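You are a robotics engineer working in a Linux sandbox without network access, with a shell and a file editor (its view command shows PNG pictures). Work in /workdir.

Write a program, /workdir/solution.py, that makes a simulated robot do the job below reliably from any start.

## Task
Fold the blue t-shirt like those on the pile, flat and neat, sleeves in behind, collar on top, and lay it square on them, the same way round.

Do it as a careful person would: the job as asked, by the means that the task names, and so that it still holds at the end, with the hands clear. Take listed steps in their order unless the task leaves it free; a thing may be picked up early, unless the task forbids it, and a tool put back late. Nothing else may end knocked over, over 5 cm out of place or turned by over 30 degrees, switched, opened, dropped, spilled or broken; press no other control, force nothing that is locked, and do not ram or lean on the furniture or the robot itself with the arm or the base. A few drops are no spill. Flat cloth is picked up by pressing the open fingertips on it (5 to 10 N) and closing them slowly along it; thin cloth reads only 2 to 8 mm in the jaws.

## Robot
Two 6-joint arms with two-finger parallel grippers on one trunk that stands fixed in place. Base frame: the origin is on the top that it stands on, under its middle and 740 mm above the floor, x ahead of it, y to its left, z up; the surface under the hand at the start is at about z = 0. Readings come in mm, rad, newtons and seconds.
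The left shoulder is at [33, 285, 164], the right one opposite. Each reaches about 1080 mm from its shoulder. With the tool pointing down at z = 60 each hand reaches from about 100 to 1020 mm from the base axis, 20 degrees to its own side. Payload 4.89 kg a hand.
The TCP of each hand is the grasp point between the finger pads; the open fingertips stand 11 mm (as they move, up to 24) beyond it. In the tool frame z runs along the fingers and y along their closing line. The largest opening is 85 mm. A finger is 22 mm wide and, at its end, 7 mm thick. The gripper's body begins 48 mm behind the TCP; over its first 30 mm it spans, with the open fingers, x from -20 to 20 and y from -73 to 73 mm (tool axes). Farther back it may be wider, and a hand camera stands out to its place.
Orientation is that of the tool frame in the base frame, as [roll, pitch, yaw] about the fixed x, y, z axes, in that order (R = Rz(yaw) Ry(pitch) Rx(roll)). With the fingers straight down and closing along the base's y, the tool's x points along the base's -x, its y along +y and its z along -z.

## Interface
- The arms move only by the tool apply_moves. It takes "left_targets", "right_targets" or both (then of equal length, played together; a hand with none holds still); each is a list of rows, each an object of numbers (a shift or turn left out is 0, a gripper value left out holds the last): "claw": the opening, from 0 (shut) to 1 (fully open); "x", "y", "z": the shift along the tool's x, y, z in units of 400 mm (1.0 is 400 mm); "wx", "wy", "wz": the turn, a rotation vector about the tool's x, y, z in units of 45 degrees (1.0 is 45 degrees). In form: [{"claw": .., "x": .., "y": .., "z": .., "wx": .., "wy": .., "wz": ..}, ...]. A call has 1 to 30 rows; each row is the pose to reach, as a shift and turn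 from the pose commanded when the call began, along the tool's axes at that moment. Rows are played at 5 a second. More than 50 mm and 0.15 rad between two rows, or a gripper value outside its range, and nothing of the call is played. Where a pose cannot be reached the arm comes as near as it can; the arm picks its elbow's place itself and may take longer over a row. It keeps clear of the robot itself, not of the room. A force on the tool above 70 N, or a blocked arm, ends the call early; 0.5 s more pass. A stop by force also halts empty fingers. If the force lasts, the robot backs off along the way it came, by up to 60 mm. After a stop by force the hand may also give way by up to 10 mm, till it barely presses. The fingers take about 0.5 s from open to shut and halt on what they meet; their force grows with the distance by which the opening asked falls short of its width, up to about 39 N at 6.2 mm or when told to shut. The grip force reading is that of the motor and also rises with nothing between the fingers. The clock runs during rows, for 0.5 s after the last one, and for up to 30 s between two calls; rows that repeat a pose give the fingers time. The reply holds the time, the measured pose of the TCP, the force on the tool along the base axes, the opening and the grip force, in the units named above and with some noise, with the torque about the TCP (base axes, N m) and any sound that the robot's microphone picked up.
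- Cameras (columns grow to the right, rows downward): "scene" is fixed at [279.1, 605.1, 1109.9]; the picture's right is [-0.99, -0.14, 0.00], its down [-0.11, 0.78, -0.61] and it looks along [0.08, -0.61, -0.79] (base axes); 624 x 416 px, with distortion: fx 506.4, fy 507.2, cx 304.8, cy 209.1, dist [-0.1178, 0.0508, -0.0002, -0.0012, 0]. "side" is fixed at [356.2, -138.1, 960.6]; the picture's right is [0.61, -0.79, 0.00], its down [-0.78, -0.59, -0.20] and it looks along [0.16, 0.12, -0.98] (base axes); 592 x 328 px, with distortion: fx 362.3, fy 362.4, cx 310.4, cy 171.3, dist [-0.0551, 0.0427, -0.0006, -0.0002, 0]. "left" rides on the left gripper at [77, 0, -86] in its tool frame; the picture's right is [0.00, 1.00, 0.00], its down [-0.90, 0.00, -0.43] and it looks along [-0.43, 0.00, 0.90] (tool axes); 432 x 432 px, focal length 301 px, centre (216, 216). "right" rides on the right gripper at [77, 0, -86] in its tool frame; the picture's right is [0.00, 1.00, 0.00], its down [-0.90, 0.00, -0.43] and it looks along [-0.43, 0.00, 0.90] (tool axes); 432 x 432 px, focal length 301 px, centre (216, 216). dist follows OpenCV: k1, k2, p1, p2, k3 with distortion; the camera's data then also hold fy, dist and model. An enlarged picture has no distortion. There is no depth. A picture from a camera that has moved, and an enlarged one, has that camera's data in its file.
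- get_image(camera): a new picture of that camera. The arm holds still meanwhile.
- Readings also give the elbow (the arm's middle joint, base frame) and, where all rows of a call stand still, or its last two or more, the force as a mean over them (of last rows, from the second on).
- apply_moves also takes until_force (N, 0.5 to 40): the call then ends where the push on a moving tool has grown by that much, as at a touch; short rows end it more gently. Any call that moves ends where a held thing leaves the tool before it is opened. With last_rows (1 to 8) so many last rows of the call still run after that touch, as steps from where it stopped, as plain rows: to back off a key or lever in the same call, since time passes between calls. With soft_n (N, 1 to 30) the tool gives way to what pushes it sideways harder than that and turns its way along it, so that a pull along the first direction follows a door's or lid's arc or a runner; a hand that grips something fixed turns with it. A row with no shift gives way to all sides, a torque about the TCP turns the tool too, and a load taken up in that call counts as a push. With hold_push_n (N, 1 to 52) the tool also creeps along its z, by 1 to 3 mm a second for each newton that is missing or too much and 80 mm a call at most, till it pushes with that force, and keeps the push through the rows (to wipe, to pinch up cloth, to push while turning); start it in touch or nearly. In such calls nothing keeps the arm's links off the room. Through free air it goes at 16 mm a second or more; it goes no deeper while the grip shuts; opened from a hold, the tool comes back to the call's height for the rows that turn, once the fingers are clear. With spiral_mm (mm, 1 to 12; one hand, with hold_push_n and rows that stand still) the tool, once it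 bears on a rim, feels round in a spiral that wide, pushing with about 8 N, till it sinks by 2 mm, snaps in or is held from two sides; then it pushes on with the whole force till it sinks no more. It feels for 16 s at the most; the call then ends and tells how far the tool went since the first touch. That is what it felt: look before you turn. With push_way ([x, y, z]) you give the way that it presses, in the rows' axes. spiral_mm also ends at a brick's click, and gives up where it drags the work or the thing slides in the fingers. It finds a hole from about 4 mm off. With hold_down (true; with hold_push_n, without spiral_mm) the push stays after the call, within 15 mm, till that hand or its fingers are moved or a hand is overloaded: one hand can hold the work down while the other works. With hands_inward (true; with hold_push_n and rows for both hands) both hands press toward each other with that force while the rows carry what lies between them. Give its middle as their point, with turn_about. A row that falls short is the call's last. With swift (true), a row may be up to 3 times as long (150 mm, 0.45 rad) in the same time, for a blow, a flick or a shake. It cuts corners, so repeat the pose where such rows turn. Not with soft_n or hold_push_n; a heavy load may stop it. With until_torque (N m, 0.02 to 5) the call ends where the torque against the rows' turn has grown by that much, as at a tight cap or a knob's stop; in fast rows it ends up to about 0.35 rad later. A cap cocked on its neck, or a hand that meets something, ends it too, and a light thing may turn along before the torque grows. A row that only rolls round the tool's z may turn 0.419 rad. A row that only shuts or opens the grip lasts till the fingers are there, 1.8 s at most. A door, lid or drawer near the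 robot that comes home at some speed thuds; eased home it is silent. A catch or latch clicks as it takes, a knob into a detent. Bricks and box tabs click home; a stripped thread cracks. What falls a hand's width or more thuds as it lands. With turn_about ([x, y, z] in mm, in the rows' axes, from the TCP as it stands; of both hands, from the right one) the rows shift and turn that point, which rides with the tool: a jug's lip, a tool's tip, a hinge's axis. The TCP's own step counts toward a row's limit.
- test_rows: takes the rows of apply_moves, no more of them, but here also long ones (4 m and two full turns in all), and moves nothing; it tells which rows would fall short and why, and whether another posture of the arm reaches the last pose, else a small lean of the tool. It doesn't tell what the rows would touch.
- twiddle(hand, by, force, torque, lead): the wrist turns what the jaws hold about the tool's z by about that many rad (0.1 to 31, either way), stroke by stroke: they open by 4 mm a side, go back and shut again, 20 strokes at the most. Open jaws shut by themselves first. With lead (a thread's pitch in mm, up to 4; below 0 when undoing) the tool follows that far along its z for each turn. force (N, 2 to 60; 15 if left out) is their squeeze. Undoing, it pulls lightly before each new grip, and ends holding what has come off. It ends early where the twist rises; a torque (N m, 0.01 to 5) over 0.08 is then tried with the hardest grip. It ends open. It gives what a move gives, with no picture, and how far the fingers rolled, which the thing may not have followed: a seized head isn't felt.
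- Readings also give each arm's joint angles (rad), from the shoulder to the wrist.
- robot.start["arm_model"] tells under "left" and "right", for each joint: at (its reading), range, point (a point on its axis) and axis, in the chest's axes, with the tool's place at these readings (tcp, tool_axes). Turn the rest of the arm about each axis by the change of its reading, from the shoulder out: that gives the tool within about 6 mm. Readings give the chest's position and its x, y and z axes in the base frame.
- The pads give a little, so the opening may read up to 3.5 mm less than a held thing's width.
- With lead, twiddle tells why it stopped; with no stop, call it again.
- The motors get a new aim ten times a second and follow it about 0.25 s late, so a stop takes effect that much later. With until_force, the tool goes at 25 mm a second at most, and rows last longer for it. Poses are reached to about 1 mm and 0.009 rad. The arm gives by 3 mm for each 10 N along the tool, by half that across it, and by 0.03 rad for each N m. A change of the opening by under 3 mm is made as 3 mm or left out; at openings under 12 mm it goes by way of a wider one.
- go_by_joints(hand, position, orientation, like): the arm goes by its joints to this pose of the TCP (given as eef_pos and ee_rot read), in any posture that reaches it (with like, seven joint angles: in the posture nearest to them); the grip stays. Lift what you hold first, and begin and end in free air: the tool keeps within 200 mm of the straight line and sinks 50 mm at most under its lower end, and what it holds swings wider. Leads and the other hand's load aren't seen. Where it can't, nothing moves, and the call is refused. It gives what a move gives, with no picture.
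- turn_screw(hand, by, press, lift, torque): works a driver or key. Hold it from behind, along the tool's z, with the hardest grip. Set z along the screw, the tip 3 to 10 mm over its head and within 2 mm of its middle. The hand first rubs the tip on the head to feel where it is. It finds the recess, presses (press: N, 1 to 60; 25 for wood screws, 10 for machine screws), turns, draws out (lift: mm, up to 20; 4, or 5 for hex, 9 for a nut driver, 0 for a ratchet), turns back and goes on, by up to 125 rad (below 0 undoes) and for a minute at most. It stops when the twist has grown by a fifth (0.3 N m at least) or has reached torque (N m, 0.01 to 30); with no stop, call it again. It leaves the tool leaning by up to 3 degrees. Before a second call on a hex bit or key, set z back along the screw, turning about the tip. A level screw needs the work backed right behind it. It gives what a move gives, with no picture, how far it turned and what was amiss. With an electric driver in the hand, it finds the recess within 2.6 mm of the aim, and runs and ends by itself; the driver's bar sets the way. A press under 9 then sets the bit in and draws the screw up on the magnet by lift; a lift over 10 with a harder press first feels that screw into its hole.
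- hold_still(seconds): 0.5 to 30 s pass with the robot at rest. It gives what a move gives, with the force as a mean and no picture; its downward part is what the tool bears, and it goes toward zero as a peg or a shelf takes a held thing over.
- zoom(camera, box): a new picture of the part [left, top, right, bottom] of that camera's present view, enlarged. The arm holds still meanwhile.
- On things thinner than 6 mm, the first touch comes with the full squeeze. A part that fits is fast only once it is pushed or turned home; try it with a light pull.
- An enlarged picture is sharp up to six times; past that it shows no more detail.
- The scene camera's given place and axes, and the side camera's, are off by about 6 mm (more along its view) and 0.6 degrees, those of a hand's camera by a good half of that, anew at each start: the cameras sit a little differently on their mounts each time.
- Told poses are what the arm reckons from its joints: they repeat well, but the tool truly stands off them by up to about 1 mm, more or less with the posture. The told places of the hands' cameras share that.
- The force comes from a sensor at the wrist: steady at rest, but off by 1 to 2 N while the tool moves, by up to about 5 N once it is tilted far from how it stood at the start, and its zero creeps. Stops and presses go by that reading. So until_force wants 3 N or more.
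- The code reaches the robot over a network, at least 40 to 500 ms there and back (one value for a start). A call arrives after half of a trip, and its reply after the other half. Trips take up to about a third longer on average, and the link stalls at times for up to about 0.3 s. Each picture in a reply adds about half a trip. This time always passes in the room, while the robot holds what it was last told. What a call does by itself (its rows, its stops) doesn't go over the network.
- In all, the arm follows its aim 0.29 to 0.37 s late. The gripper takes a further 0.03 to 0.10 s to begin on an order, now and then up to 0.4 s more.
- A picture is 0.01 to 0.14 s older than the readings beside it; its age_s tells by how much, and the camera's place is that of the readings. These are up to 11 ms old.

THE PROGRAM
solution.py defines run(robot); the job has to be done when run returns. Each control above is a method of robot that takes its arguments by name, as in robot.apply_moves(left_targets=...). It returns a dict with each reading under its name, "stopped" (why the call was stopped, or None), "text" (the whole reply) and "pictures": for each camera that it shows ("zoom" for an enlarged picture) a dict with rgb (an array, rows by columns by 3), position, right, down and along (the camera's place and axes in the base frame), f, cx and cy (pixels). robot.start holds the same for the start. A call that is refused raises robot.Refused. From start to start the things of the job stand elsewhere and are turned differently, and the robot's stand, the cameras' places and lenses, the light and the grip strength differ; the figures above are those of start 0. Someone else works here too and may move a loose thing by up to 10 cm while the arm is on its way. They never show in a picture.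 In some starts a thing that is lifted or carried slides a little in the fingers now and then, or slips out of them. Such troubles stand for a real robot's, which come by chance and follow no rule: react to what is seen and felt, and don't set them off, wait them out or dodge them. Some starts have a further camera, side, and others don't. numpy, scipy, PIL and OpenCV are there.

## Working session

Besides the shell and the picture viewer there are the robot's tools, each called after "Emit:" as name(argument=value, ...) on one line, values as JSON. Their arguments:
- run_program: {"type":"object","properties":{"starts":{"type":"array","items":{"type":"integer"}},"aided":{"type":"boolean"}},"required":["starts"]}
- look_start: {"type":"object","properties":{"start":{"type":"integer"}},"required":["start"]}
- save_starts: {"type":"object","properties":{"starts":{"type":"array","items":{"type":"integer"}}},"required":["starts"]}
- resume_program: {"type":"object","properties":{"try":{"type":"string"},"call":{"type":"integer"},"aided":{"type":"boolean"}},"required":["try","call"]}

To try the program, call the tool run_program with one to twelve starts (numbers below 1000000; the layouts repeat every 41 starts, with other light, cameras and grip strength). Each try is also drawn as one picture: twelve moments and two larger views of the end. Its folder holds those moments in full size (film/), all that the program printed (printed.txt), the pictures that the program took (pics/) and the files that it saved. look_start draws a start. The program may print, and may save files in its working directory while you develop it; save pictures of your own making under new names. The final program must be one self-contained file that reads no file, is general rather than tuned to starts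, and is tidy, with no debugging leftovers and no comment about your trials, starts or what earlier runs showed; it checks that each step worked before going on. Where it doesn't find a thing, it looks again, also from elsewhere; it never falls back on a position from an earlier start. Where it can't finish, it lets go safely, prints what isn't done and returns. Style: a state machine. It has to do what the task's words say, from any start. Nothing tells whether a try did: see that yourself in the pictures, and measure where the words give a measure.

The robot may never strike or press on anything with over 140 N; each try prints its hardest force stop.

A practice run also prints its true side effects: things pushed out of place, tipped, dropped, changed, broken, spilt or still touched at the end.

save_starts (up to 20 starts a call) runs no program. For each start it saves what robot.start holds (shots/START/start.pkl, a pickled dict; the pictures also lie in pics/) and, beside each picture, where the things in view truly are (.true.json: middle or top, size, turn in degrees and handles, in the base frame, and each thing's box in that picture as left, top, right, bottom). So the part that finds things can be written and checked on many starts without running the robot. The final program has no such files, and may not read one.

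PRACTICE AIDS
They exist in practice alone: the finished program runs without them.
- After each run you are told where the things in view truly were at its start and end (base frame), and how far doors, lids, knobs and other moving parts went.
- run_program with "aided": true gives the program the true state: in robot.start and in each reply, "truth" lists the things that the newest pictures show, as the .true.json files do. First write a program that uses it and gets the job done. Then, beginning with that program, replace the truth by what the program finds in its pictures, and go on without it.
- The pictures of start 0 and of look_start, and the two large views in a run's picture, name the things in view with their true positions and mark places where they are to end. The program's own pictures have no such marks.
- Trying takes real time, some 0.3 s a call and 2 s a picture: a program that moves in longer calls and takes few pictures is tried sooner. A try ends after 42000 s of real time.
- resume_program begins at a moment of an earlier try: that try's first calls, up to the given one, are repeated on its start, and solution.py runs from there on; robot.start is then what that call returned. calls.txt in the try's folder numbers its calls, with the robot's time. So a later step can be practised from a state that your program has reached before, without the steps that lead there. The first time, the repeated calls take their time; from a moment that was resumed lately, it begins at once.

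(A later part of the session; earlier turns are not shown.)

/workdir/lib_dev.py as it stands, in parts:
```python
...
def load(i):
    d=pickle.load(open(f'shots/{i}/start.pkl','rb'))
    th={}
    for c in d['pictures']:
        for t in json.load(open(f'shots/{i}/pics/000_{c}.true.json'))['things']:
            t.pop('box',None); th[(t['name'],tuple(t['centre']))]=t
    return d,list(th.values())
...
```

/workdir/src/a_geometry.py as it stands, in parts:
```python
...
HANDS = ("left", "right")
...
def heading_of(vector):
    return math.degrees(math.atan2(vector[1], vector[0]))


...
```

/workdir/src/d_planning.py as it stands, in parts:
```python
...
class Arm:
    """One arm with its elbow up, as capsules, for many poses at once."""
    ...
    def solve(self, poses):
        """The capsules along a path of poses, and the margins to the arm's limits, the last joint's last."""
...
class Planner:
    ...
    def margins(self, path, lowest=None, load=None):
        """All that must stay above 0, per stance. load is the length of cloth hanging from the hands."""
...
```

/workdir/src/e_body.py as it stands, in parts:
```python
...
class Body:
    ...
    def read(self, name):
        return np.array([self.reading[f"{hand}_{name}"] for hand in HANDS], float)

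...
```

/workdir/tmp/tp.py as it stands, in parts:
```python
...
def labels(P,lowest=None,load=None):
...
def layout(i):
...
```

```bash
cd /workdir && cat tmp/tp.py; cat tmp/vis.py; cat tmp/mock2.py; cat lib_dev.py; python3 - <<'E'
import pickle
s=pickle.load(open('shots/0/start.pkl','rb'))
for h in ('left','right'):
    m=s['arm_model'][h]
    for k,v in m.items(): print(h,k,v)
E
```

```text
import sys,os,time,pickle; sys.path.insert(0,'.')
from lib_dev import load
exec(''.join(open('src/'+f).read() for f in sorted(os.listdir('src')) if f[0] in 'abcdef'))
VARIANT=dict(release=1)
NAMES="base shoulder upper elbow fore w1 w2 w3 knuckle cam finger".split()
def labels(P,lowest=None,load=None):
    L=[]
    for h in 'LR':
        L+=[h+x for x in('far','near','axis','sing','twist')]+[f'{h}self:{a}-{b}' for a in NAMES[5:] for b in NAMES[:3]]+[f'{h}post:{a}' for a in NAMES[2:]]+[f'{h}floor:{a}' for a in NAMES[4:10]]
        if P.wall is not None: L+=[f'{h}wall:{a}' for a in NAMES[3:]]
    L+=[f'pair:{a}-{b}' for a in NAMES for b in NAMES]
    if lowest is not None: L+=['Llow','Rlow']
    if load is not None: L+=[f'load{i}-{h}{b}' for h in 'LR' for i in range(3) for b in NAMES[:3]]+[f'load{i}-post' for i in range(3)]
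    return L
def layout(i):
    d,t=load(i); V={c:View(p) for c,p in d['pictures'].items()}
    sh=[x for x in t if x['name']=='blue t-shirt'][0]; pl=sorted([x for x in t if 'folded' in x['name']],key=lambda x:-x['centre'][2])
    oc=np.array(sh['own_corners']); hem=oc[:2].mean(0); shirt=Shirt(hem*[1,1,0],heading_of(np.array(sh['neck'])-hem),{})
    if pl: hd=pl[0]['yaw']+90; pile=Shirt(np.array(pl[0]['centre'])*[1,1,0]-way(hd)*338,hd,USUAL_CREASES,62.)
    else:
        if i==7: V={c:View(p) for c,p in load(48)[0]['pictures'].items()}
        pile=Chart(V.values(),55.).search(shirt_folded(*PACKET,top=62.))[1]
    P=Planner(d); P.wall=find_wall([V['left'],V['right']]); P.pile=pile
    return d,P,shirt,pile
def show(P,h,name):
    t0=time.time(); p=P.handling(h.tracks,h.give,h.sway,load=h.load)
    m=P.margins(p.path,load=h.load); r,c=np.unravel_index(m.argmin(),m.shape)
    a=p.path[1:-3]
    print(f"   {name} cost {p.cost:5.0f} margin {p.margin:4.0f} {labels(P,load=h.load)[c]}@{r}/{len(m)} s {p.senses} roll0 {np.round(a[0,:,3])} rollmax {np.round(np.abs(a[:,:,3]).max(0))} pitchmax {np.round((a[:,:,4]*p.senses).max(0))} end roll {np.round(a[-1,:,3])} pitch {np.round(a[-1,:,4]*p.senses)} {time.time()-t0:.1f}s",flush=True)
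    return p
def steps(shirt,pile):
    sides=sorted((1,-1),key=lambda s:-length(shirt.at(200,100*s)))
    strip=replace(shirt,creases={1:(94,94),-1:(94,94)})
    packet=replace(shirt_folded(*PACKET),heading=shirt.heading+180,origin=shirt.at(2*(COLLAR_U-224)-25,0))
    return dict(far=side_fold(shirt,sides[0],93),near=side_fold(shirt,sides[1],93),cross=cross_fold(strip,224),stack=stacking(packet,packet.at(436,0),pile))
if __name__=='__main__':
  for i in ([int(a) for a in sys.argv[1:]] or range(41)):
    d,P,shirt,pile=layout(i); print(i,np.round(shirt.middle()[:2]),round(shirt.heading),'pile',np.round(pile.middle()[:2]),round(wrap(pile.heading)))
    for n,h in steps(shirt,pile).items(): show(P,h,n)
import sys,os,time; sys.path.insert(0,'.')
from lib_dev import load, loadpic, project
from PIL import Image
exec(''.join(open('src/'+f).read() for f in ('a_geometry.py','b_shirt.py','c_vision.py')))
def overlay(pic,shirt,pts,size=620):
    c=shirt.middle(); half=300 if ACROSS not in shirt.creases else 155; res=2*half/size
    t=(np.arange(size)-size/2+.5)*res
    A,B=np.meshgrid(-t,-t,indexing='ij'); P=c+A[...,None]*way(shirt.heading)+B[...,None]*way(shirt.heading+90)+UP*shirt.edge_height()
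    u,v=project(pic,P); im=cv2.remap(np.ascontiguousarray(pic['rgb']),(u-.5).astype('f4'),(v-.5).astype('f4'),cv2.INTER_CUBIC)
    d=shirt.outside(P); im[np.abs(d)<res*.6]=(255,255,0)
    for p in pts:
        r=int(size/2-(p-c)@way(shirt.heading)/res); q=int(size/2-(p-c)@way(shirt.heading+90)/res)
        if 0<=r<size and 0<=q<size: im[r,q]=(0,255,0)
    return im
def desc(s): return f"o {np.round(s.origin[:2],1)} h {s.heading:.1f} "+str({k:tuple(np.round(v).astype(int).tolist()) for k,v in s.creases.items()})
"""Kinematic mock with synthetic pictures: python3 tmp/mock2.py start..."""
import sys
ARGS=sys.argv[1:]
__name__='x'
exec(open('tmp/tp.py').read())
VARIANT=dict(release=1)
class Mock:
    class Refused(Exception): pass
    def __init__(s,i):
        d,s.P,s.shirt,s.pile=layout(i); s.start=d; s.cur={k:v for k,v in d.items() if k!='pictures'}; s.calls=0; s.rows=0; s.on_pile=None; s.worst=(99,'')
    def apply_moves(s,**kw):
        s.calls+=1; path=[]
        for h in HANDS:
            p=np.array(s.cur[h+'_eef_pos']); R=Rotation.from_euler('xyz',s.cur[h+'_ee_rot']); rows=kw[h+'_targets']; assert 1<=len(rows)<=30
            W=[(p,R)]+[(p+R.apply([r[k]*400 for k in 'xyz']),R*Rotation.from_rotvec([r['w'+k]*math.pi/4 for k in 'xyz'])) for r in rows]
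            for a,b in zip(W,W[1:]):
                assert np.linalg.norm(a[0]-b[0])<=50 and (a[1].inv()*b[1]).magnitude()<=.15,('step',np.linalg.norm(a[0]-b[0]),(a[1].inv()*b[1]).magnitude())
            path.append([np.append(q+24*Q.as_matrix()[:,2],Rotation.from_matrix(Q.as_matrix()@TOOL_DOWN.T).as_euler('xyz',degrees=True)) for q,Q in W])
            s.cur[h+'_eef_pos']=list(W[-1][0]); s.cur[h+'_ee_rot']=list(W[-1][1].as_euler('xyz')); s.cur[h+'_opening']=max(rows[-1]['claw']*85,4)
        s.rows+=len(rows)
        m=s.P.margins(np.array(path).transpose(1,0,2))[1:]; r,c=np.unravel_index(m.argmin(),m.shape)
        if m.min()<s.worst[0]: s.worst=(round(m.min()),labels(s.P)[c],s.calls)
        return dict(s.cur,stopped=None)
    def get_image(s,camera):
        s.calls+=1
        pic=dict(s.start['pictures'][camera])
        if camera in HANDS:
            p=np.array(s.cur[camera+'_eef_pos']); R=Rotation.from_euler('xyz',s.cur[camera+'_ee_rot'])
            pic.update(position=p+R.apply([77,0,-86]),right=R.apply([0,1,0]),down=R.apply([-.902,0,-.431]),along=R.apply([-.431,0,.902]))
        v=View(pic,np.array([3,-4,5,.3,-.4,.5])); v.rays=v.sights@v.axes; v.slopes=v.sights; rgb=np.zeros(pic['rgb'].shape,np.uint8); rgb[:]=(160,115,88)
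        for sh,z in ((s.shirt,5.),(s.pile,54.)):
            if sh is None: continue
            P=v.position+v.rays*(z-v.position[2])/np.minimum(v.rays[...,2:],-.05)
            rgb[sh.outside(P)<0]=(62,64,135)
            if ACROSS in sh.creases:
                P=v.position+v.rays*(z+8-v.position[2])/np.minimum(v.rays[...,2:],-.05)
                a,b=sh.local(P); rgb[((a-302)/22)**2+(b/45)**2<1]=(235,225,225)
        if camera in HANDS: rgb[(v.slopes[...,1]>.15)&(np.abs(v.slopes[...,0])>.36)]=(40,36,36)
        pic['rgb']=rgb
        return dict(s.cur,pictures={camera:pic})
H=Job.handle
def handle(job,h):
    t0=time.time(); ok=H(job,h); m=job.body.robot; c=dict(m.shirt.creases)
    if ok:
        if h.load: m.shirt=None
        elif len(c)==2: m.shirt=replace(shirt_folded(*PACKET),heading=m.shirt.heading+180,origin=m.shirt.at(425,0))
        else: c[int(np.sign(m.shirt.local(h.tracks[1,0,:3])[1]))]=(93.,93.); m.shirt=replace(m.shirt,creases=c)
    return ok
Job.handle=handle
for i in ([int(a) for a in ARGS] or range(41)):
    m=Mock(i); t0=time.time(); j=Job(m); j.run()
    print(i,'calls',m.calls,'rows',m.rows,'worst',m.worst,j.body.mounts.get('left',np.zeros(1)).round(1),j.body.mounts.get('right',np.zeros(1)).round(1),'top',j.pile and round(j.pile.top,1),f'{time.time()-t0:.0f}s',flush=True)
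import json,pickle,numpy as np,cv2,glob
from PIL import Image
def load(i):
    d=pickle.load(open(f'shots/{i}/start.pkl','rb'))
    th={}
    for c in d['pictures']:
        for t in json.load(open(f'shots/{i}/pics/000_{c}.true.json'))['things']:
            t.pop('box',None); th[(t['name'],tuple(t['centre']))]=t
    return d,list(th.values())
def project(p,P):
    P=np.asarray(P,float); q=P-np.array(p['position'])
    z=q@np.array(p['along']); x=q@np.array(p['right'])/z; y=q@np.array(p['down'])/z
    r2=x*x+y*y
    if p.get('dist') is not None:
        k1,k2,p1,p2,k3=p['dist']; s=1+k1*r2+k2*r2**2+k3*r2**3
        x,y=x*s+2*p1*x*y+p2*(r2+2*x*x), y*s+p1*(r2+2*y*y)+2*p2*x*y
    u=p['f']*x+p['cx']; v=p.get('fy',p['f'])*y+p['cy']
    bad=(z<=0)|(r2>2)
    return np.where(bad,-9,u),np.where(bad,-9,v)
def ortho(p,z=0,xr=(-300,1100),yr=(-900,900),res=3):
    xs=np.arange(xr[1],xr[0],-res); ys=np.arange(yr[1],yr[0],-res)
    X,Y=np.meshgrid(xs,ys,indexing='ij')
    u,v=project(p,np.stack([X,Y,np.full(X.shape,z)],-1))
    return cv2.remap(np.ascontiguousarray(p['rgb']),u.astype('f4'),v.astype('f4'),cv2.INTER_LINEAR)
def loadpic(path):
    p=json.load(open(path[:-4]+'.json')); p['rgb']=np.array(Image.open(path).convert('RGB')); return p
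def ortho_frame(p,origin,ang,z,ur,vr,res=1.):
    """image with u up, v to the left"""
    a=np.radians(ang); U=np.array([np.cos(a),np.sin(a)]); V=np.array([-np.sin(a),np.cos(a)])
    us=np.arange(ur[1],ur[0],-res); vs=np.arange(vr[1],vr[0],-res)
    A,B=np.meshgrid(us,vs,indexing='ij')
    P=np.array(origin)[:2]+A[...,None]*U+B[...,None]*V
    u,v=project(p,np.concatenate([P,np.full(A.shape+(1,),z)],-1))
    return cv2.remap(np.ascontiguousarray(p['rgb']),u.astype('f4'),v.astype('f4'),cv2.INTER_CUBIC)
def grid(im,ur,vr,res,step=50,col=(255,255,0)):
    im=im.copy(); o=im.copy()
    for u in range(int(np.ceil(ur[0]/step))*step,int(ur[1]),step):
        r=int((ur[1]-u)/res); cv2.line(o,(0,r),(im.shape[1],r),col,1); cv2.putText(im,str(u),(2,r-2),0,0.4,col,1); cv2.putText(o,str(u),(2,r-2),0,0.4,col,1)
    for v in range(int(np.ceil(vr[0]/step))*step,int(vr[1]),step):
        c=int((vr[1]-v)/res); cv2.line(o,(c,0),(c,im.shape[0]),col,1); cv2.putText(im,str(v),(c+2,12),0,0.4,col,1); cv2.putText(o,str(v),(c+2,12),0,0.4,col,1)
    return cv2.addWeighted(im,0.75,o,0.25,0)
left at [0.20019, 0.20996, 0.0, 1.57464, 1.78495, 1.57272, 0.19914]
left range [[-2.96706, 2.96706], [-1.65806, 1.95477], [0.0, 0.0], [0.03491, 2.86234], [-1.15192, 4.76475], [-2.96706, 2.96706], [-3.05433, 3.05433]]
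left point [[60.0, 420.0, 0.0], [32.6, 284.8, 0.0], [32.6, 284.8, 0.0], [145.4, 395.5, 415.7], [520.8, 319.4, 332.5], [495.6, 194.9, 332.5], [593.7, 175.2, 232.6]]
left axis [[0.0, 0.0, -1.0], [0.1989, 0.98, 0.0], [0.0, 0.0, 0.0], [0.1989, 0.98, 0.0], [-0.1989, -0.98, 0.0], [0.98, -0.1989, 0.0005], [-0.0009, -0.0018, 1.0]]
left slides [False, False, False, False, False, False, False]
left tcp [593.8, 175.4, 90.6]
left tool_axes [[-1.0, 0.001, -0.0009], [0.001, 1.0, 0.0018], [0.0009, 0.0018, -1.0]]
right at [0.05079, 0.28449, 0.0, 1.43309, 1.7181, 1.57062, 0.05131]
right range [[-2.96706, 2.96706], [-1.65806, 1.95477], [0.0, 0.0], [0.03491, 2.86234], [-1.15192, 4.76475], [-2.96706, 2.96706], [-3.05433, 3.05433]]
right point [[60.0, -420.0, 0.0], [53.0, -282.2, 0.0], [53.0, -282.2, 0.0], [178.8, -407.0, 407.9], [566.1, -387.3, 350.6], [559.6, -260.4, 350.6], [659.6, -255.3, 250.6]]
right axis [[0.0, 0.0, 1.0], [-0.0507, 0.9987, 0.0], [0.0, 0.0, 0.0], [-0.0507, 0.9987, 0.0], [0.0507, -0.9987, 0.0], [-0.9987, -0.0507, -0.0005], [0.0005, 0.0001, -1.0]]
right slides [False, False, False, False, False, False, False]
right tcp [659.6, -255.3, 108.6]
right tool_axes [[-1.0, 0.0006, -0.0005], [0.0006, 1.0, 0.0001], [0.0005, 0.0001, -1.0]]
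```

View /workdir/runs/019_start7/film.png

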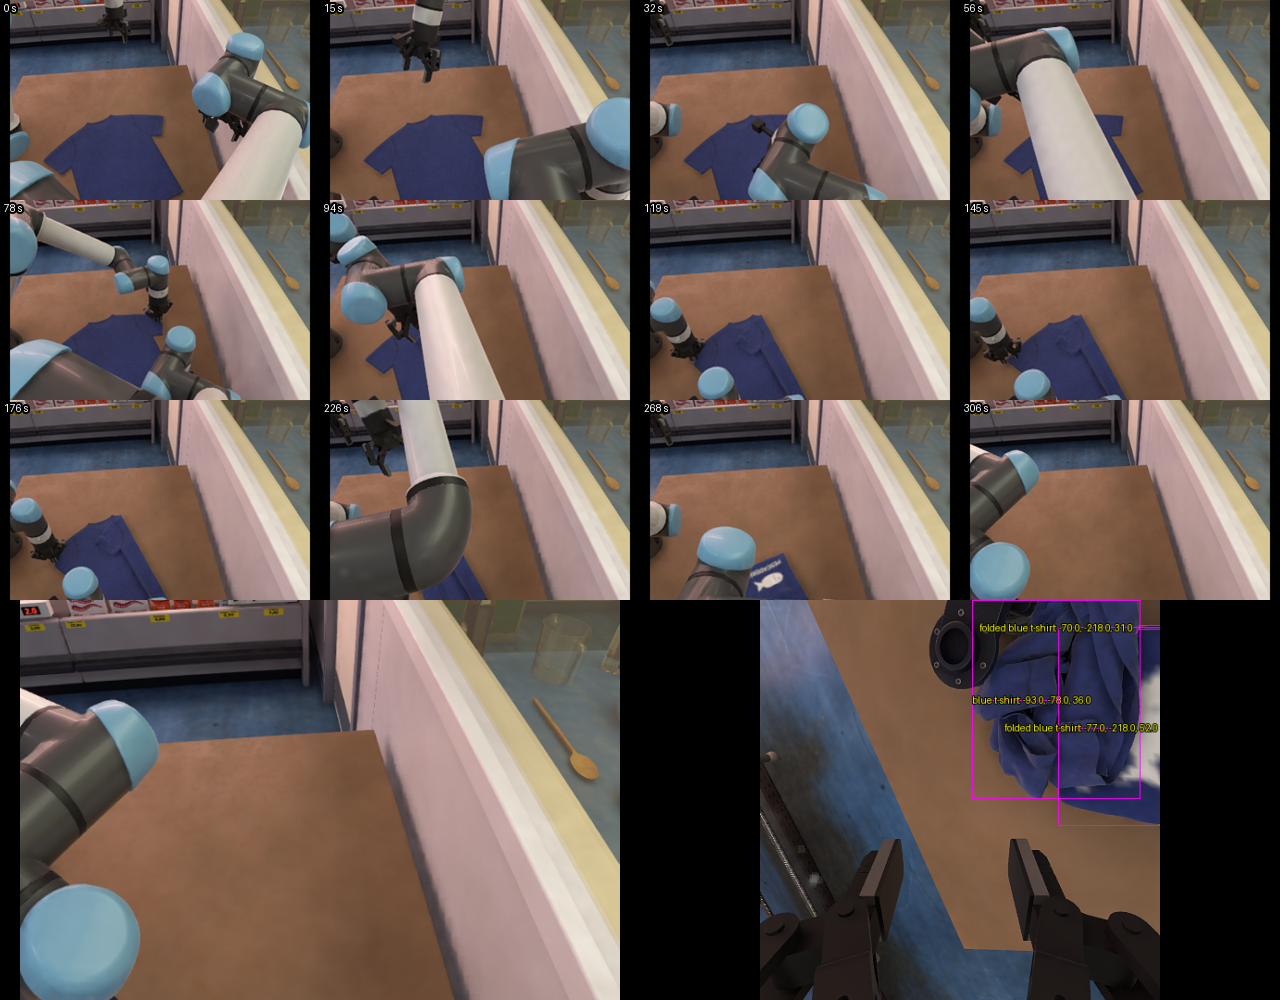

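```bash
cd /workdir && cat > tmp/marg.py <<'E'
import sys
ARGS=sys.argv[1:]
__name__='x'
exec(open('tmp/tp.py').read())
def rep(i,L,R,n=6,note=''):
    d,P,shirt,pile=layout(i)
    m=P.margins(np.array([[L,R]],float))[0]; lab=labels(P)
    print(i,note,[(lab[k],int(round(m[k]))) for k in np.argsort(m)[:n]])
if not ARGS:
  rep(7,[152,212,17,3,0,-25],[100,-101,7,0,0,155],note='stuck high')
  rep(7,[152,212,7,3,0,-25],[100,-101,7,0,0,155],note='goal')
  rep(24,[93,65,7,0,0,-176],[203,-232,16,1,0,-176],note='stuck high')
  rep(24,[93,65,7,0,0,-176],[203,-232,7,1,0,-176],note='goal')
  rep(2,[342,-168,132,-9,-27,98],[482,-140,136,9,-26,100],note='short')
  rep(37,[460,-203,32,-1,37,-95],[323,-183,31,1,-38,85],note='short')
  rep(37,[254,-91,260,-12,-49,102],[402,-51,259,16,-52,107],note='short')
  rep(4,[425,-202,23,-7,37,-95],[279,-187,40,2,-30,85],note='short')
  rep(4,[425,-202,23,-7,37,-95],[280,-190,22,2,-30,85],note='goal')
  rep(7,[-7,-50,268,-2,31,-68],[-157,-107,267,5,26,-70],note='blocked')
  rep(19,[25,-56,260,0,-28,109],[-121,-109,257,-10,-23,109],note='blocked')
E
python3 tmp/marg.py
```

```text
7 stuck high [('Lself:w2-upper', 11), ('Lself:w2-shoulder', 16), ('Lself:w1-base', 16), ('Lself:w1-shoulder', 28), ('Lself:w1-upper', 28), ('Lnear', 35)]
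7 goal [('Lself:w2-upper', 3), ('Lself:w2-shoulder', 8), ('Lself:w1-base', 9), ('Lself:w1-shoulder', 20), ('Lself:w1-upper', 21), ('Lnear', 27)]
24 stuck high [('Rself:w2-upper', 11), ('Lpost:knuckle', 15), ('Rself:w2-shoulder', 17), ('Rself:w1-base', 18), ('Rfloor:knuckle', 27), ('Rself:w1-shoulder', 29)]
24 goal [('Rself:w2-upper', 5), ('Rself:w2-shoulder', 10), ('Rself:w1-base', 12), ('Lpost:knuckle', 15), ('Rfloor:knuckle', 19), ('Rself:w1-shoulder', 22)]
2 short [('pair:w3-cam', 11), ('pair:w1-w2', 12), ('pair:w3-fore', 13), ('pair:fore-w2', 14), ('pair:w3-w2', 14), ('pair:w2-w2', 15)]
37 short [('pair:w2-w3', 9), ('pair:w2-w2', 10), ('pair:w1-w3', 11), ('pair:w1-w2', 12), ('Rself:w2-upper', 14), ('Rself:w2-shoulder', 19)]
37 short [('pair:w1-w2', 6), ('pair:w3-fore', 16), ('pair:fore-w2', 18), ('pair:w1-w1', 21), ('Lpost:elbow', 32), ('pair:fore-w1', 33)]
4 short [('Rself:cam-shoulder', 8), ('Rself:w2-upper', 9), ('Rself:w1-base', 14), ('Rself:w2-shoulder', 15), ('pair:w2-w3', 15), ('pair:w2-w2', 17)]
4 goal [('Rself:w2-upper', -4), ('Rself:w2-shoulder', 1), ('Rself:w1-base', 2), ('Rself:cam-shoulder', 11), ('Rself:w1-shoulder', 13), ('Rself:w1-upper', 14)]
7 blocked [('Lpost:knuckle', -4), ('pair:w3-w1', -2), ('pair:w2-w1', 0), ('Lpost:w2', 1), ('pair:w3-cam', 6), ('Lpost:finger', 6)]
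19 blocked [('Rwall:elbow', 3), ('Lpost:w2', 4), ('pair:w3-w1', 4), ('Lpost:knuckle', 4), ('pair:w2-w1', 5), ('pair:cam-w3', 5)]
```

```bash
cd /workdir && cat > tmp/marg2.py <<'E'
exec(open('tmp/marg.py').read().split('if not ARGS')[0])
def near(i,L,R):
    d,P,shirt,pile=layout(i); m=P.margins(np.array([[L,R]],float))[0]; lab=labels(P)
    print(i,[(lab[k],int(round(m[k]))) for k in range(len(lab)) if 'near' in lab[k] or 'twist' in lab[k] or 'axis' in lab[k]])
near(7,[152,212,17,3,0,-25],[100,-101,7,0,0,155])
near(24,[93,65,7,0,0,-176],[203,-232,16,1,0,-176])
near(4,[425,-202,23,-7,37,-95],[279,-187,40,2,-30,85])
near(37,[460,-203,32,-1,37,-95],[323,-183,31,1,-38,85])
near(2,[342,-168,132,-9,-27,98],[482,-140,136,9,-26,100])
near(37,[254,-91,260,-12,-49,102],[402,-51,259,16,-52,107])
E
python3 tmp/marg2.py; grep -rl test_rows exp runs/*/solution.py | head; ls exp
```

```text
7 [('Lnear', 35), ('Laxis', 78), ('Ltwist', 323), ('Rnear', 103), ('Raxis', 163), ('Rtwist', 581)]
24 [('Lnear', 136), ('Laxis', 197), ('Ltwist', 58), ('Rnear', 36), ('Raxis', 81), ('Rtwist', 345)]
4 [('Lnear', 671), ('Laxis', 713), ('Ltwist', 178), ('Rnear', 32), ('Raxis', 79), ('Rtwist', 583)]
37 [('Lnear', 671), ('Laxis', 716), ('Ltwist', 172), ('Rnear', 39), ('Raxis', 105), ('Rtwist', 561)]
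2 [('Lnear', 577), ('Laxis', 598), ('Ltwist', 363), ('Rnear', 341), ('Raxis', 354), ('Rtwist', 569)]
37 [('Lnear', 620), ('Laxis', 578), ('Ltwist', 322), ('Rnear', 395), ('Raxis', 352), ('Rtwist', 495)]
exp/e3.py
exp/e5.py
runs/007_start0/solution.py
runs/009_start0/solution.py
base.py
cloth.py
e1.py
e10.py
e11.py
e2.py
e3.py
e4.py
e5.py
e6.py
e7.py
e8.py
e9.py
kin.py
kin2.py
```

```bash
cd /workdir && cat exp/e3.py exp/e5.py | head -90; grep -i -A6 'fall short\|reach' runs/007_start0/printed.txt | head -60 | cut -c1-400; grep -i 'row' runs/009_start0/printed.txt | head -30 | cut -c1-400
```

```text
def run(robot):
    b = Bot(robot)
    O = np.array([436.5, -207, 0]); U = dirn(87.6); V = dirn(177.6)
    at = lambda u, v: O + U * u + V * v
    b.go({"left": ([560, 100, 200], down(-90), 30), "right": ([330, -250, 200], down(0), 30)}, "pre", step=48)
    b.go({"left": ([600, 100, 200], down(-170), 30), "right": ([300, -150, 200], down(0), 30)}, "pre", step=48)
    for u in (20, 400):
      for ll, lr in [(0, 0), (10, 0), (10, 10), (20, 0), (0, 20), (15, 15), (20, 20), (25, 25)]:
        Rl = leaned(closing(U, -V), -V, ll); Rr = leaned(closing(U, V), V, lr)
        rows = {"left_targets": b.rows("left", [(tcp(at(u, -140), Rl), Rl, 30), (tcp(at(u, -70), Rl), Rl, 30)]), "right_targets": b.rows("right", [(tcp(at(u, 140), Rr), Rr, 30), (tcp(at(u, 70), Rr), Rr, 30)])}
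        rep = robot.test_rows(**rows)
        print(u, ll, lr, {k: v for k, v in rep.items() if k not in ("truth", "text")}, rep["text"])
import pickle
def run(robot):
    b = Bot(robot); rng = np.random.default_rng(0); out = []
    arms = {h: Arm(robot.start, h) for h in HANDS}
    b.go({"left": ([560, 200, 200], down(-80), 20), "right": ([450, -250, 200], down(0), 20)}, "pre", step=48)
    q0 = {h: np.array(b.last[h + "_joint angles"])[Arm.J] for h in HANDS}
    def test(tag, ways):
        try:
            rep = robot.test_rows(**{h + "_targets": b.rows(h, w) for h, w in ways.items()}); txt = rep["text"]
        except robot.Refused as e:
            txt = "refused " + str(e)
        out.append((tag, {h: [(p, R.as_quat()) for p, R, c in w] for h, w in ways.items()}, txt))
    # two hands closing in on each other
    for i in range(70):
        c = np.array([rng.uniform(300, 520), rng.uniform(-400, 220), rng.uniform(20, 150)])
        a = rng.uniform(-10, 110); D = dirn(a); U = dirn(a + 90); pitch = rng.uniform(-40, 40)
        Rl = leaned(leaned(closing(U, D), D, rng.uniform(0, 20)), U, pitch); Rr = leaned(leaned(closing(U, -D), -D, rng.uniform(0, 20)), U, pitch)
        ds = [200] + list(range(130, 20, -4))
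        test("pair", {"left": [(c + D * d, Rl, 20) for d in ds], "right": [(c - D * d, Rr, 20) for d in ds]})
    # one hand closing in on the post, its own base or the other base
    for i in range(150):
        h = HANDS[i % 2]
        goal = np.array([[0, 0, 0], [0, 0, 0], [60, -420, 0], [60, -420, 0], [60, -420, 0], [-50, -200, 0], [-50, -200, 0]][i // 2 % 7], float) + UP * rng.uniform(25, 300)
        D = dirn(rng.uniform(-30, 60)); R = down(rng.uniform(-120, 120), dirn(rng.uniform(0, 360)), rng.uniform(0, 30))
        ds = [360] + list(range(280, -5, -10))
        test("one", {h: [(goal + D * d, R, 20) for d in ds]})
    pickle.dump((out, q0, {k: v for k, v in robot.start.items() if k != "pictures"}), open("probe.pkl", "wb"))
20 0 0 {'stopped': None, 'every row is in reach': '', 'pictures': {}} every row is in reach
20 10 0 {'stopped': None, 'every row is in reach': '', 'pictures': {}} every row is in reach
20 10 10 {'stopped': None, 'every row is in reach': '', 'pictures': {}} every row is in reach
20 20 0 {'stopped': None, 'every row is in reach': '', 'pictures': {}} every row is in reach
20 0 20 {'stopped': None, 'every row is in reach': '', 'pictures': {}} every row is in reach
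20 15 15 {'stopped': None, 'every row is in reach': '', 'pictures': {}} every row is in reach
20 20 20 {'stopped': None, 'every row is in reach': '', 'pictures': {}} every row is in reach
20 25 25 {'stopped': None, 'every row is in reach': '', 'pictures': {}} every row is in reach
400 0 0 {'stopped': None, 'left hand would fall short': 'row 2 (row 2: the arm would meet the other arm; short by 25.0 mm and 0.0 rad; another posture of the arm reaches the last pose)', 'right hand would fall short': 'row 2 (row 2: the arm would meet the other arm; short by 35.0 mm and 0.0 rad; another posture of the arm reaches the last pose)', 'pictures': {}} left hand would fall short: row 2 (
right hand would fall short: row 2 (row 2: the arm would meet the other arm; short by 35.0 mm and 0.0 rad; another posture of the arm reaches the last pose)
400 10 0 {'stopped': None, 'every row is in reach': '', 'pictures': {}} every row is in reach
400 10 10 {'stopped': None, 'every row is in reach': '', 'pictures': {}} every row is in reach
400 20 0 {'stopped': None, 'every row is in reach': '', 'pictures': {}} every row is in reach
400 0 20 {'stopped': None, 'every row is in reach': '', 'pictures': {}} every row is in reach
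400 15 15 {'stopped': None, 'every row is in reach': '', 'pictures': {}} every row is in reach
400 20 20 {'stopped': None, 'every row is in reach': '', 'pictures': {}} every row is in reach
400 25 25 {'stopped': None, 'left hand would fall short': 'row 1 (row 1: the arm would meet the other arm; short by 5.0 mm and 0.017 rad; another posture of the arm reaches the last pose)', 'pictures': {}} left hand would fall short: row 1 (row 1: the arm would meet the other arm; short by 5.0 mm and 0.017 rad; another posture of the arm reaches the last pose)
```

View /workdir/runs/019_start19/film.png

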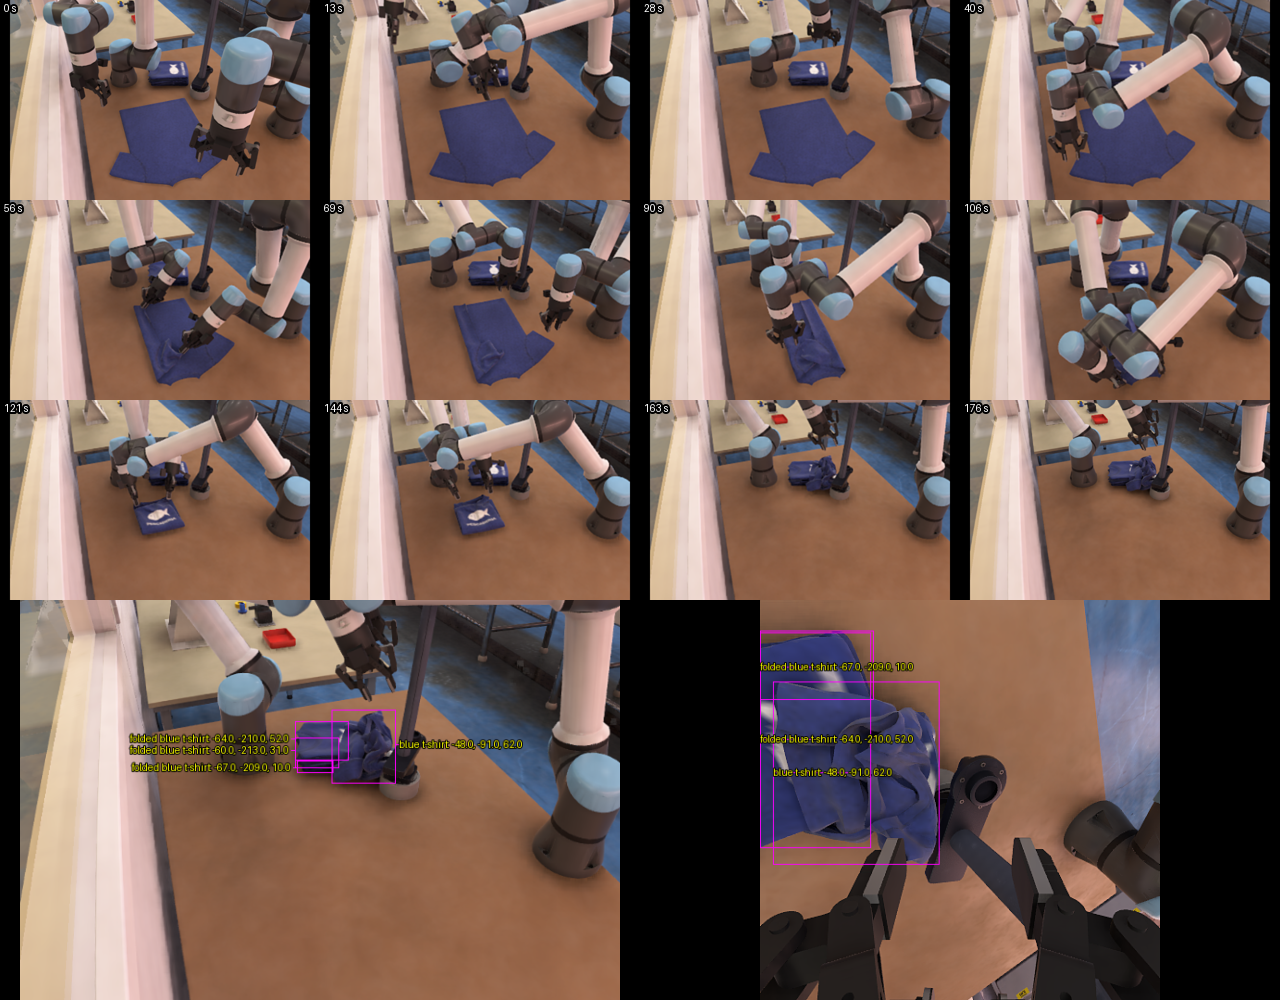

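```bash
cd /workdir && sed -n 118,123p runs/019_start7/calls.txt; ls runs/019_start7/pics | tail -8; ls runs/019_start19/pics | tail; cat tools_montage.py; cat show.sh
```

```text
118 288.4 s apply_moves
119 290.5 s apply_moves
120 295.7 s apply_moves
121 297.7 s apply_moves
122 298.9 s apply_moves
123 301.2 s apply_moves
138_right.json
138_right.png
141_right.json
141_right.png
144_left.json
144_left.png
145_right.json
145_right.png
064_right.json
064_right.png
079_right.json
079_right.png
081_right.json
081_right.png
084_left.json
084_left.png
085_right.json
085_right.png
import sys, numpy as np
from PIL import Image, ImageDraw
def montage(files, out, cols=4, w=480, labels=None):
    ims=[]
    for i,f in enumerate(files):
        im = f if isinstance(f, Image.Image) else (Image.fromarray(f) if isinstance(f,np.ndarray) else Image.open(f))
        im=im.convert('RGB'); im=im.resize((w,int(im.height*w/im.width)), Image.LANCZOS)
        d=ImageDraw.Draw(im); d.text((3,3), str(labels[i]) if labels else (f if isinstance(f,str) else str(i)), fill=(255,255,0))
        ims.append(im)
    h=max(i.height for i in ims); rows=(len(ims)+cols-1)//cols
    M=Image.new('RGB',(cols*w,rows*h))
    for i,im in enumerate(ims): M.paste(im,((i%cols)*w,(i//cols)*h))
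    M.save(out)
if __name__=='__main__':
    montage(sys.argv[4:], sys.argv[1], int(sys.argv[2]), int(sys.argv[3]))
#!/bin/bash
# show.sh run [cols] [w]
r=runs/$1; date
grep -v 'image' $r/printed.txt | sed -e 's/ q \[.*//' -e "s/'name': 'blue t-shirt', //" -e 's/\.0//g' -e 's/pics=\[\]//' | cut -c1-${4:-260}
python3 tools_montage.py tmp/m1.png ${2:-5} ${3:-400} $(ls $r/pics/*.png | grep -v /000_)
```

```bash
cd /workdir && cat > tmp/marg3.py <<'E'
exec(open('tmp/marg.py').read().split('if not ARGS')[0])
np.set_printoptions(precision=0,suppress=True,linewidth=200)
def links(i,L,R):
    d,P,shirt,pile=layout(i); print(i,'wall',P.wall[0].round(3).tolist(),P.wall[1], heading_of(P.wall[0]))
    for k,p in enumerate((L,R)):
        l,_=P.arms[k].solve(np.array([p],float))
        for n,c,r in zip(NAMES,l[0],Arm.RADII): print('  ',HANDS[k],n,c[0],c[1],'wall gap',(P.wall[1]-(c@P.wall[0]).max()-r).round())
links(7,[-7,-50,268,-2,31,-68],[-157,-107,267,5,26,-70])
links(19,[25,-56,260,0,-28,109],[-121,-109,257,-10,-23,109])
E
python3 tmp/marg3.py; python3 tools_montage.py tmp/m1.png 2 900 runs/019_start19/film/11*.png runs/019_start7/film/11*.png runs/019_start19/film/00*.png runs/019_start7/film/00*.png
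```

```text
7 wall [0.719, -0.695, -0.0] 596.0 -44.0
   left base [ 60. 420.  54.] [ 60. 420. 179.] wall gap 783.0
   left shoulder [ 23. 412. 164.] [-90. 387. 164.] wall gap 804.0
   left upper [-75. 390. 164.] [-53. 292. 577.] wall gap 787.0
   left elbow [ 55. 315. 577.] [-62. 290. 577.] wall gap 720.0
   left fore [ 75. 320. 577.] [158. -62. 546.] wall gap 399.0
   left w1 [178. -58. 546.] [ 34. -89. 546.] wall gap 387.0
   left w2 [ 31. -72. 557.] [  53. -173.  496.] wall gap 396.0
   left w3 [  57. -183.  513.] [  21. -108.  374.] wall gap 386.0
   left knuckle [  2. -63. 371.] [  27. -126.  330.] wall gap 458.0
   left cam [ 92. -71. 362.] [ 66. -97. 386.] wall gap 453.0
   left finger [ 10. -84. 331.] [ -4. -56. 280.] wall gap 516.0
   right base [  60. -420.   54.] [  60. -420.  179.] wall gap 199.0
   right shoulder [  23. -431.  164.] [ -87. -464.  164.] wall gap 218.0
   right upper [ -72. -460.  164.] [  -5. -682.  520.] wall gap 76.0
   right elbow [ 101. -650.  520.] [ -14. -685.  520.] wall gap 17.0
   right fore [ 120. -644.  520.] [   8. -273.  461.] wall gap 22.0
   right w1 [  27. -268.  461.] [-113. -310.  461.] wall gap 349.0
   right w2 [-108. -327.  452.] [-139. -224.  505.] wall gap 405.0
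   right w3 [-138. -233.  523.] [-149. -162.  378.] wall gap 491.0
   right knuckle [-163. -115.  370.] [-138. -183.  335.] wall gap 538.0
   right cam [ -74. -132.  374.] [-105. -154.  395.] wall gap 529.0
   right finger [-152. -140.  333.] [-156. -113.  280.] wall gap 594.0
19 wall [0.719, -0.695, -0.0] 592.0 -44.0
   left base [ 60. 420.  54.] [ 60. 420. 179.] wall gap 779.0
   left shoulder [ 23. 411. 164.] [-89. 384. 164.] wall gap 799.0
   left upper [-74. 388. 164.] [-51. 290. 577.] wall gap 780.0
   left elbow [ 57. 316. 577.] [-60. 288. 577.] wall gap 716.0
   left fore [ 76. 321. 577.] [168. -58. 542.] wall gap 390.0
   left w1 [188. -54. 542.] [ 45. -88. 542.] wall gap 379.0
   left w2 [ 41. -71. 551.] [  66. -174.  495.] wall gap 383.0
   left w3 [  69. -183.  513.] [  44. -111.  369.] wall gap 373.0
   left knuckle [  51. -132.  326.] [ 28. -65. 364.] wall gap 433.0
   left cam [ -34. -132.  359.] [   4. -132.  383.] wall gap 469.0
   left finger [ 36. -89. 325.] [ 27. -62. 272.] wall gap 490.0
   right base [  60. -420.   54.] [  60. -420.  179.] wall gap 195.0
   right shoulder [  23. -430.  164.] [ -88. -459.  164.] wall gap 215.0
   right upper [ -74. -455.  164.] [ -13. -685.  516.] wall gap 75.0
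   right elbow [  94. -657.  516.] [ -22. -688.  516.] wall gap 13.0
   right fore [ 114. -652.  516.] [  15. -277.  458.] wall gap 17.0
   right w1 [  34. -272.  458.] [-108. -309.  458.] wall gap 337.0
   right w2 [-103. -327.  450.] [-131. -221.  498.] wall gap 398.0
   right w3 [-132. -229.  516.] [-126. -161.  369.] wall gap 486.0
   right knuckle [-113. -184.  328.] [-137. -115.  360.] wall gap 515.0
   right cam [-202. -177.  346.] [-169. -179.  376.] wall gap 561.0
   right finger [-124. -140.  324.] [-122. -115.  270.] wall gap 570.0
```

View /workdir/tmp/m1.png

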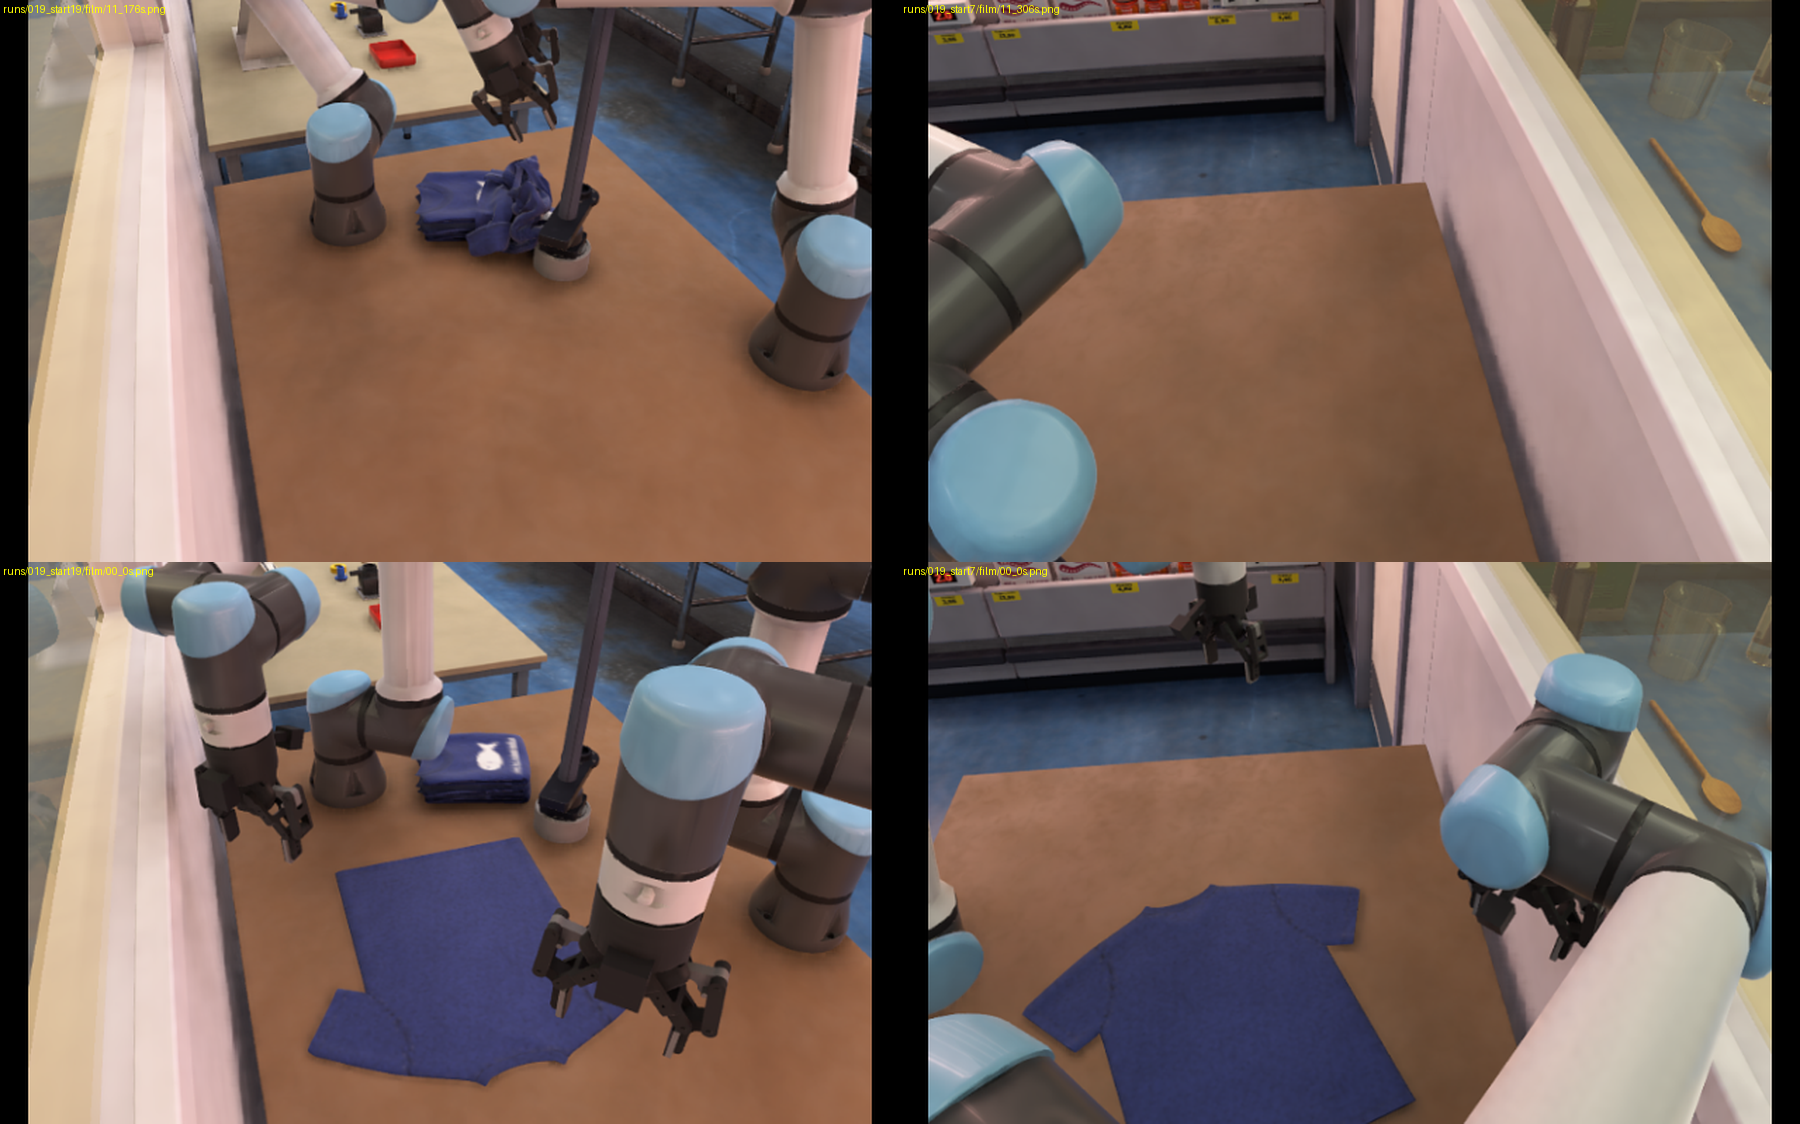

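```bash
cd /workdir && ls runs/019_start32/film runs/019_start9/film; python3 tools_montage.py tmp/m1.png 3 620 runs/019_start32/film/{09,10,11}*.png runs/019_start9/film/{09,10,11}*.png runs/019_start2/film/{09,10,11}*.png
```

```text
runs/019_start32/film:
00_0s.png
01_12s.png
02_26s.png
03_48s.png
04_60s.png
05_75s.png
06_91s.png
07_105s.png
08_118s.png
09_145s.png
10_162s.png
11_177s.png

runs/019_start9/film:
00_0s.png
01_11s.png
02_32s.png
03_47s.png
04_58s.png
05_75s.png
06_90s.png
07_108s.png
08_127s.png
09_144s.png
10_174s.png
11_188s.png
```

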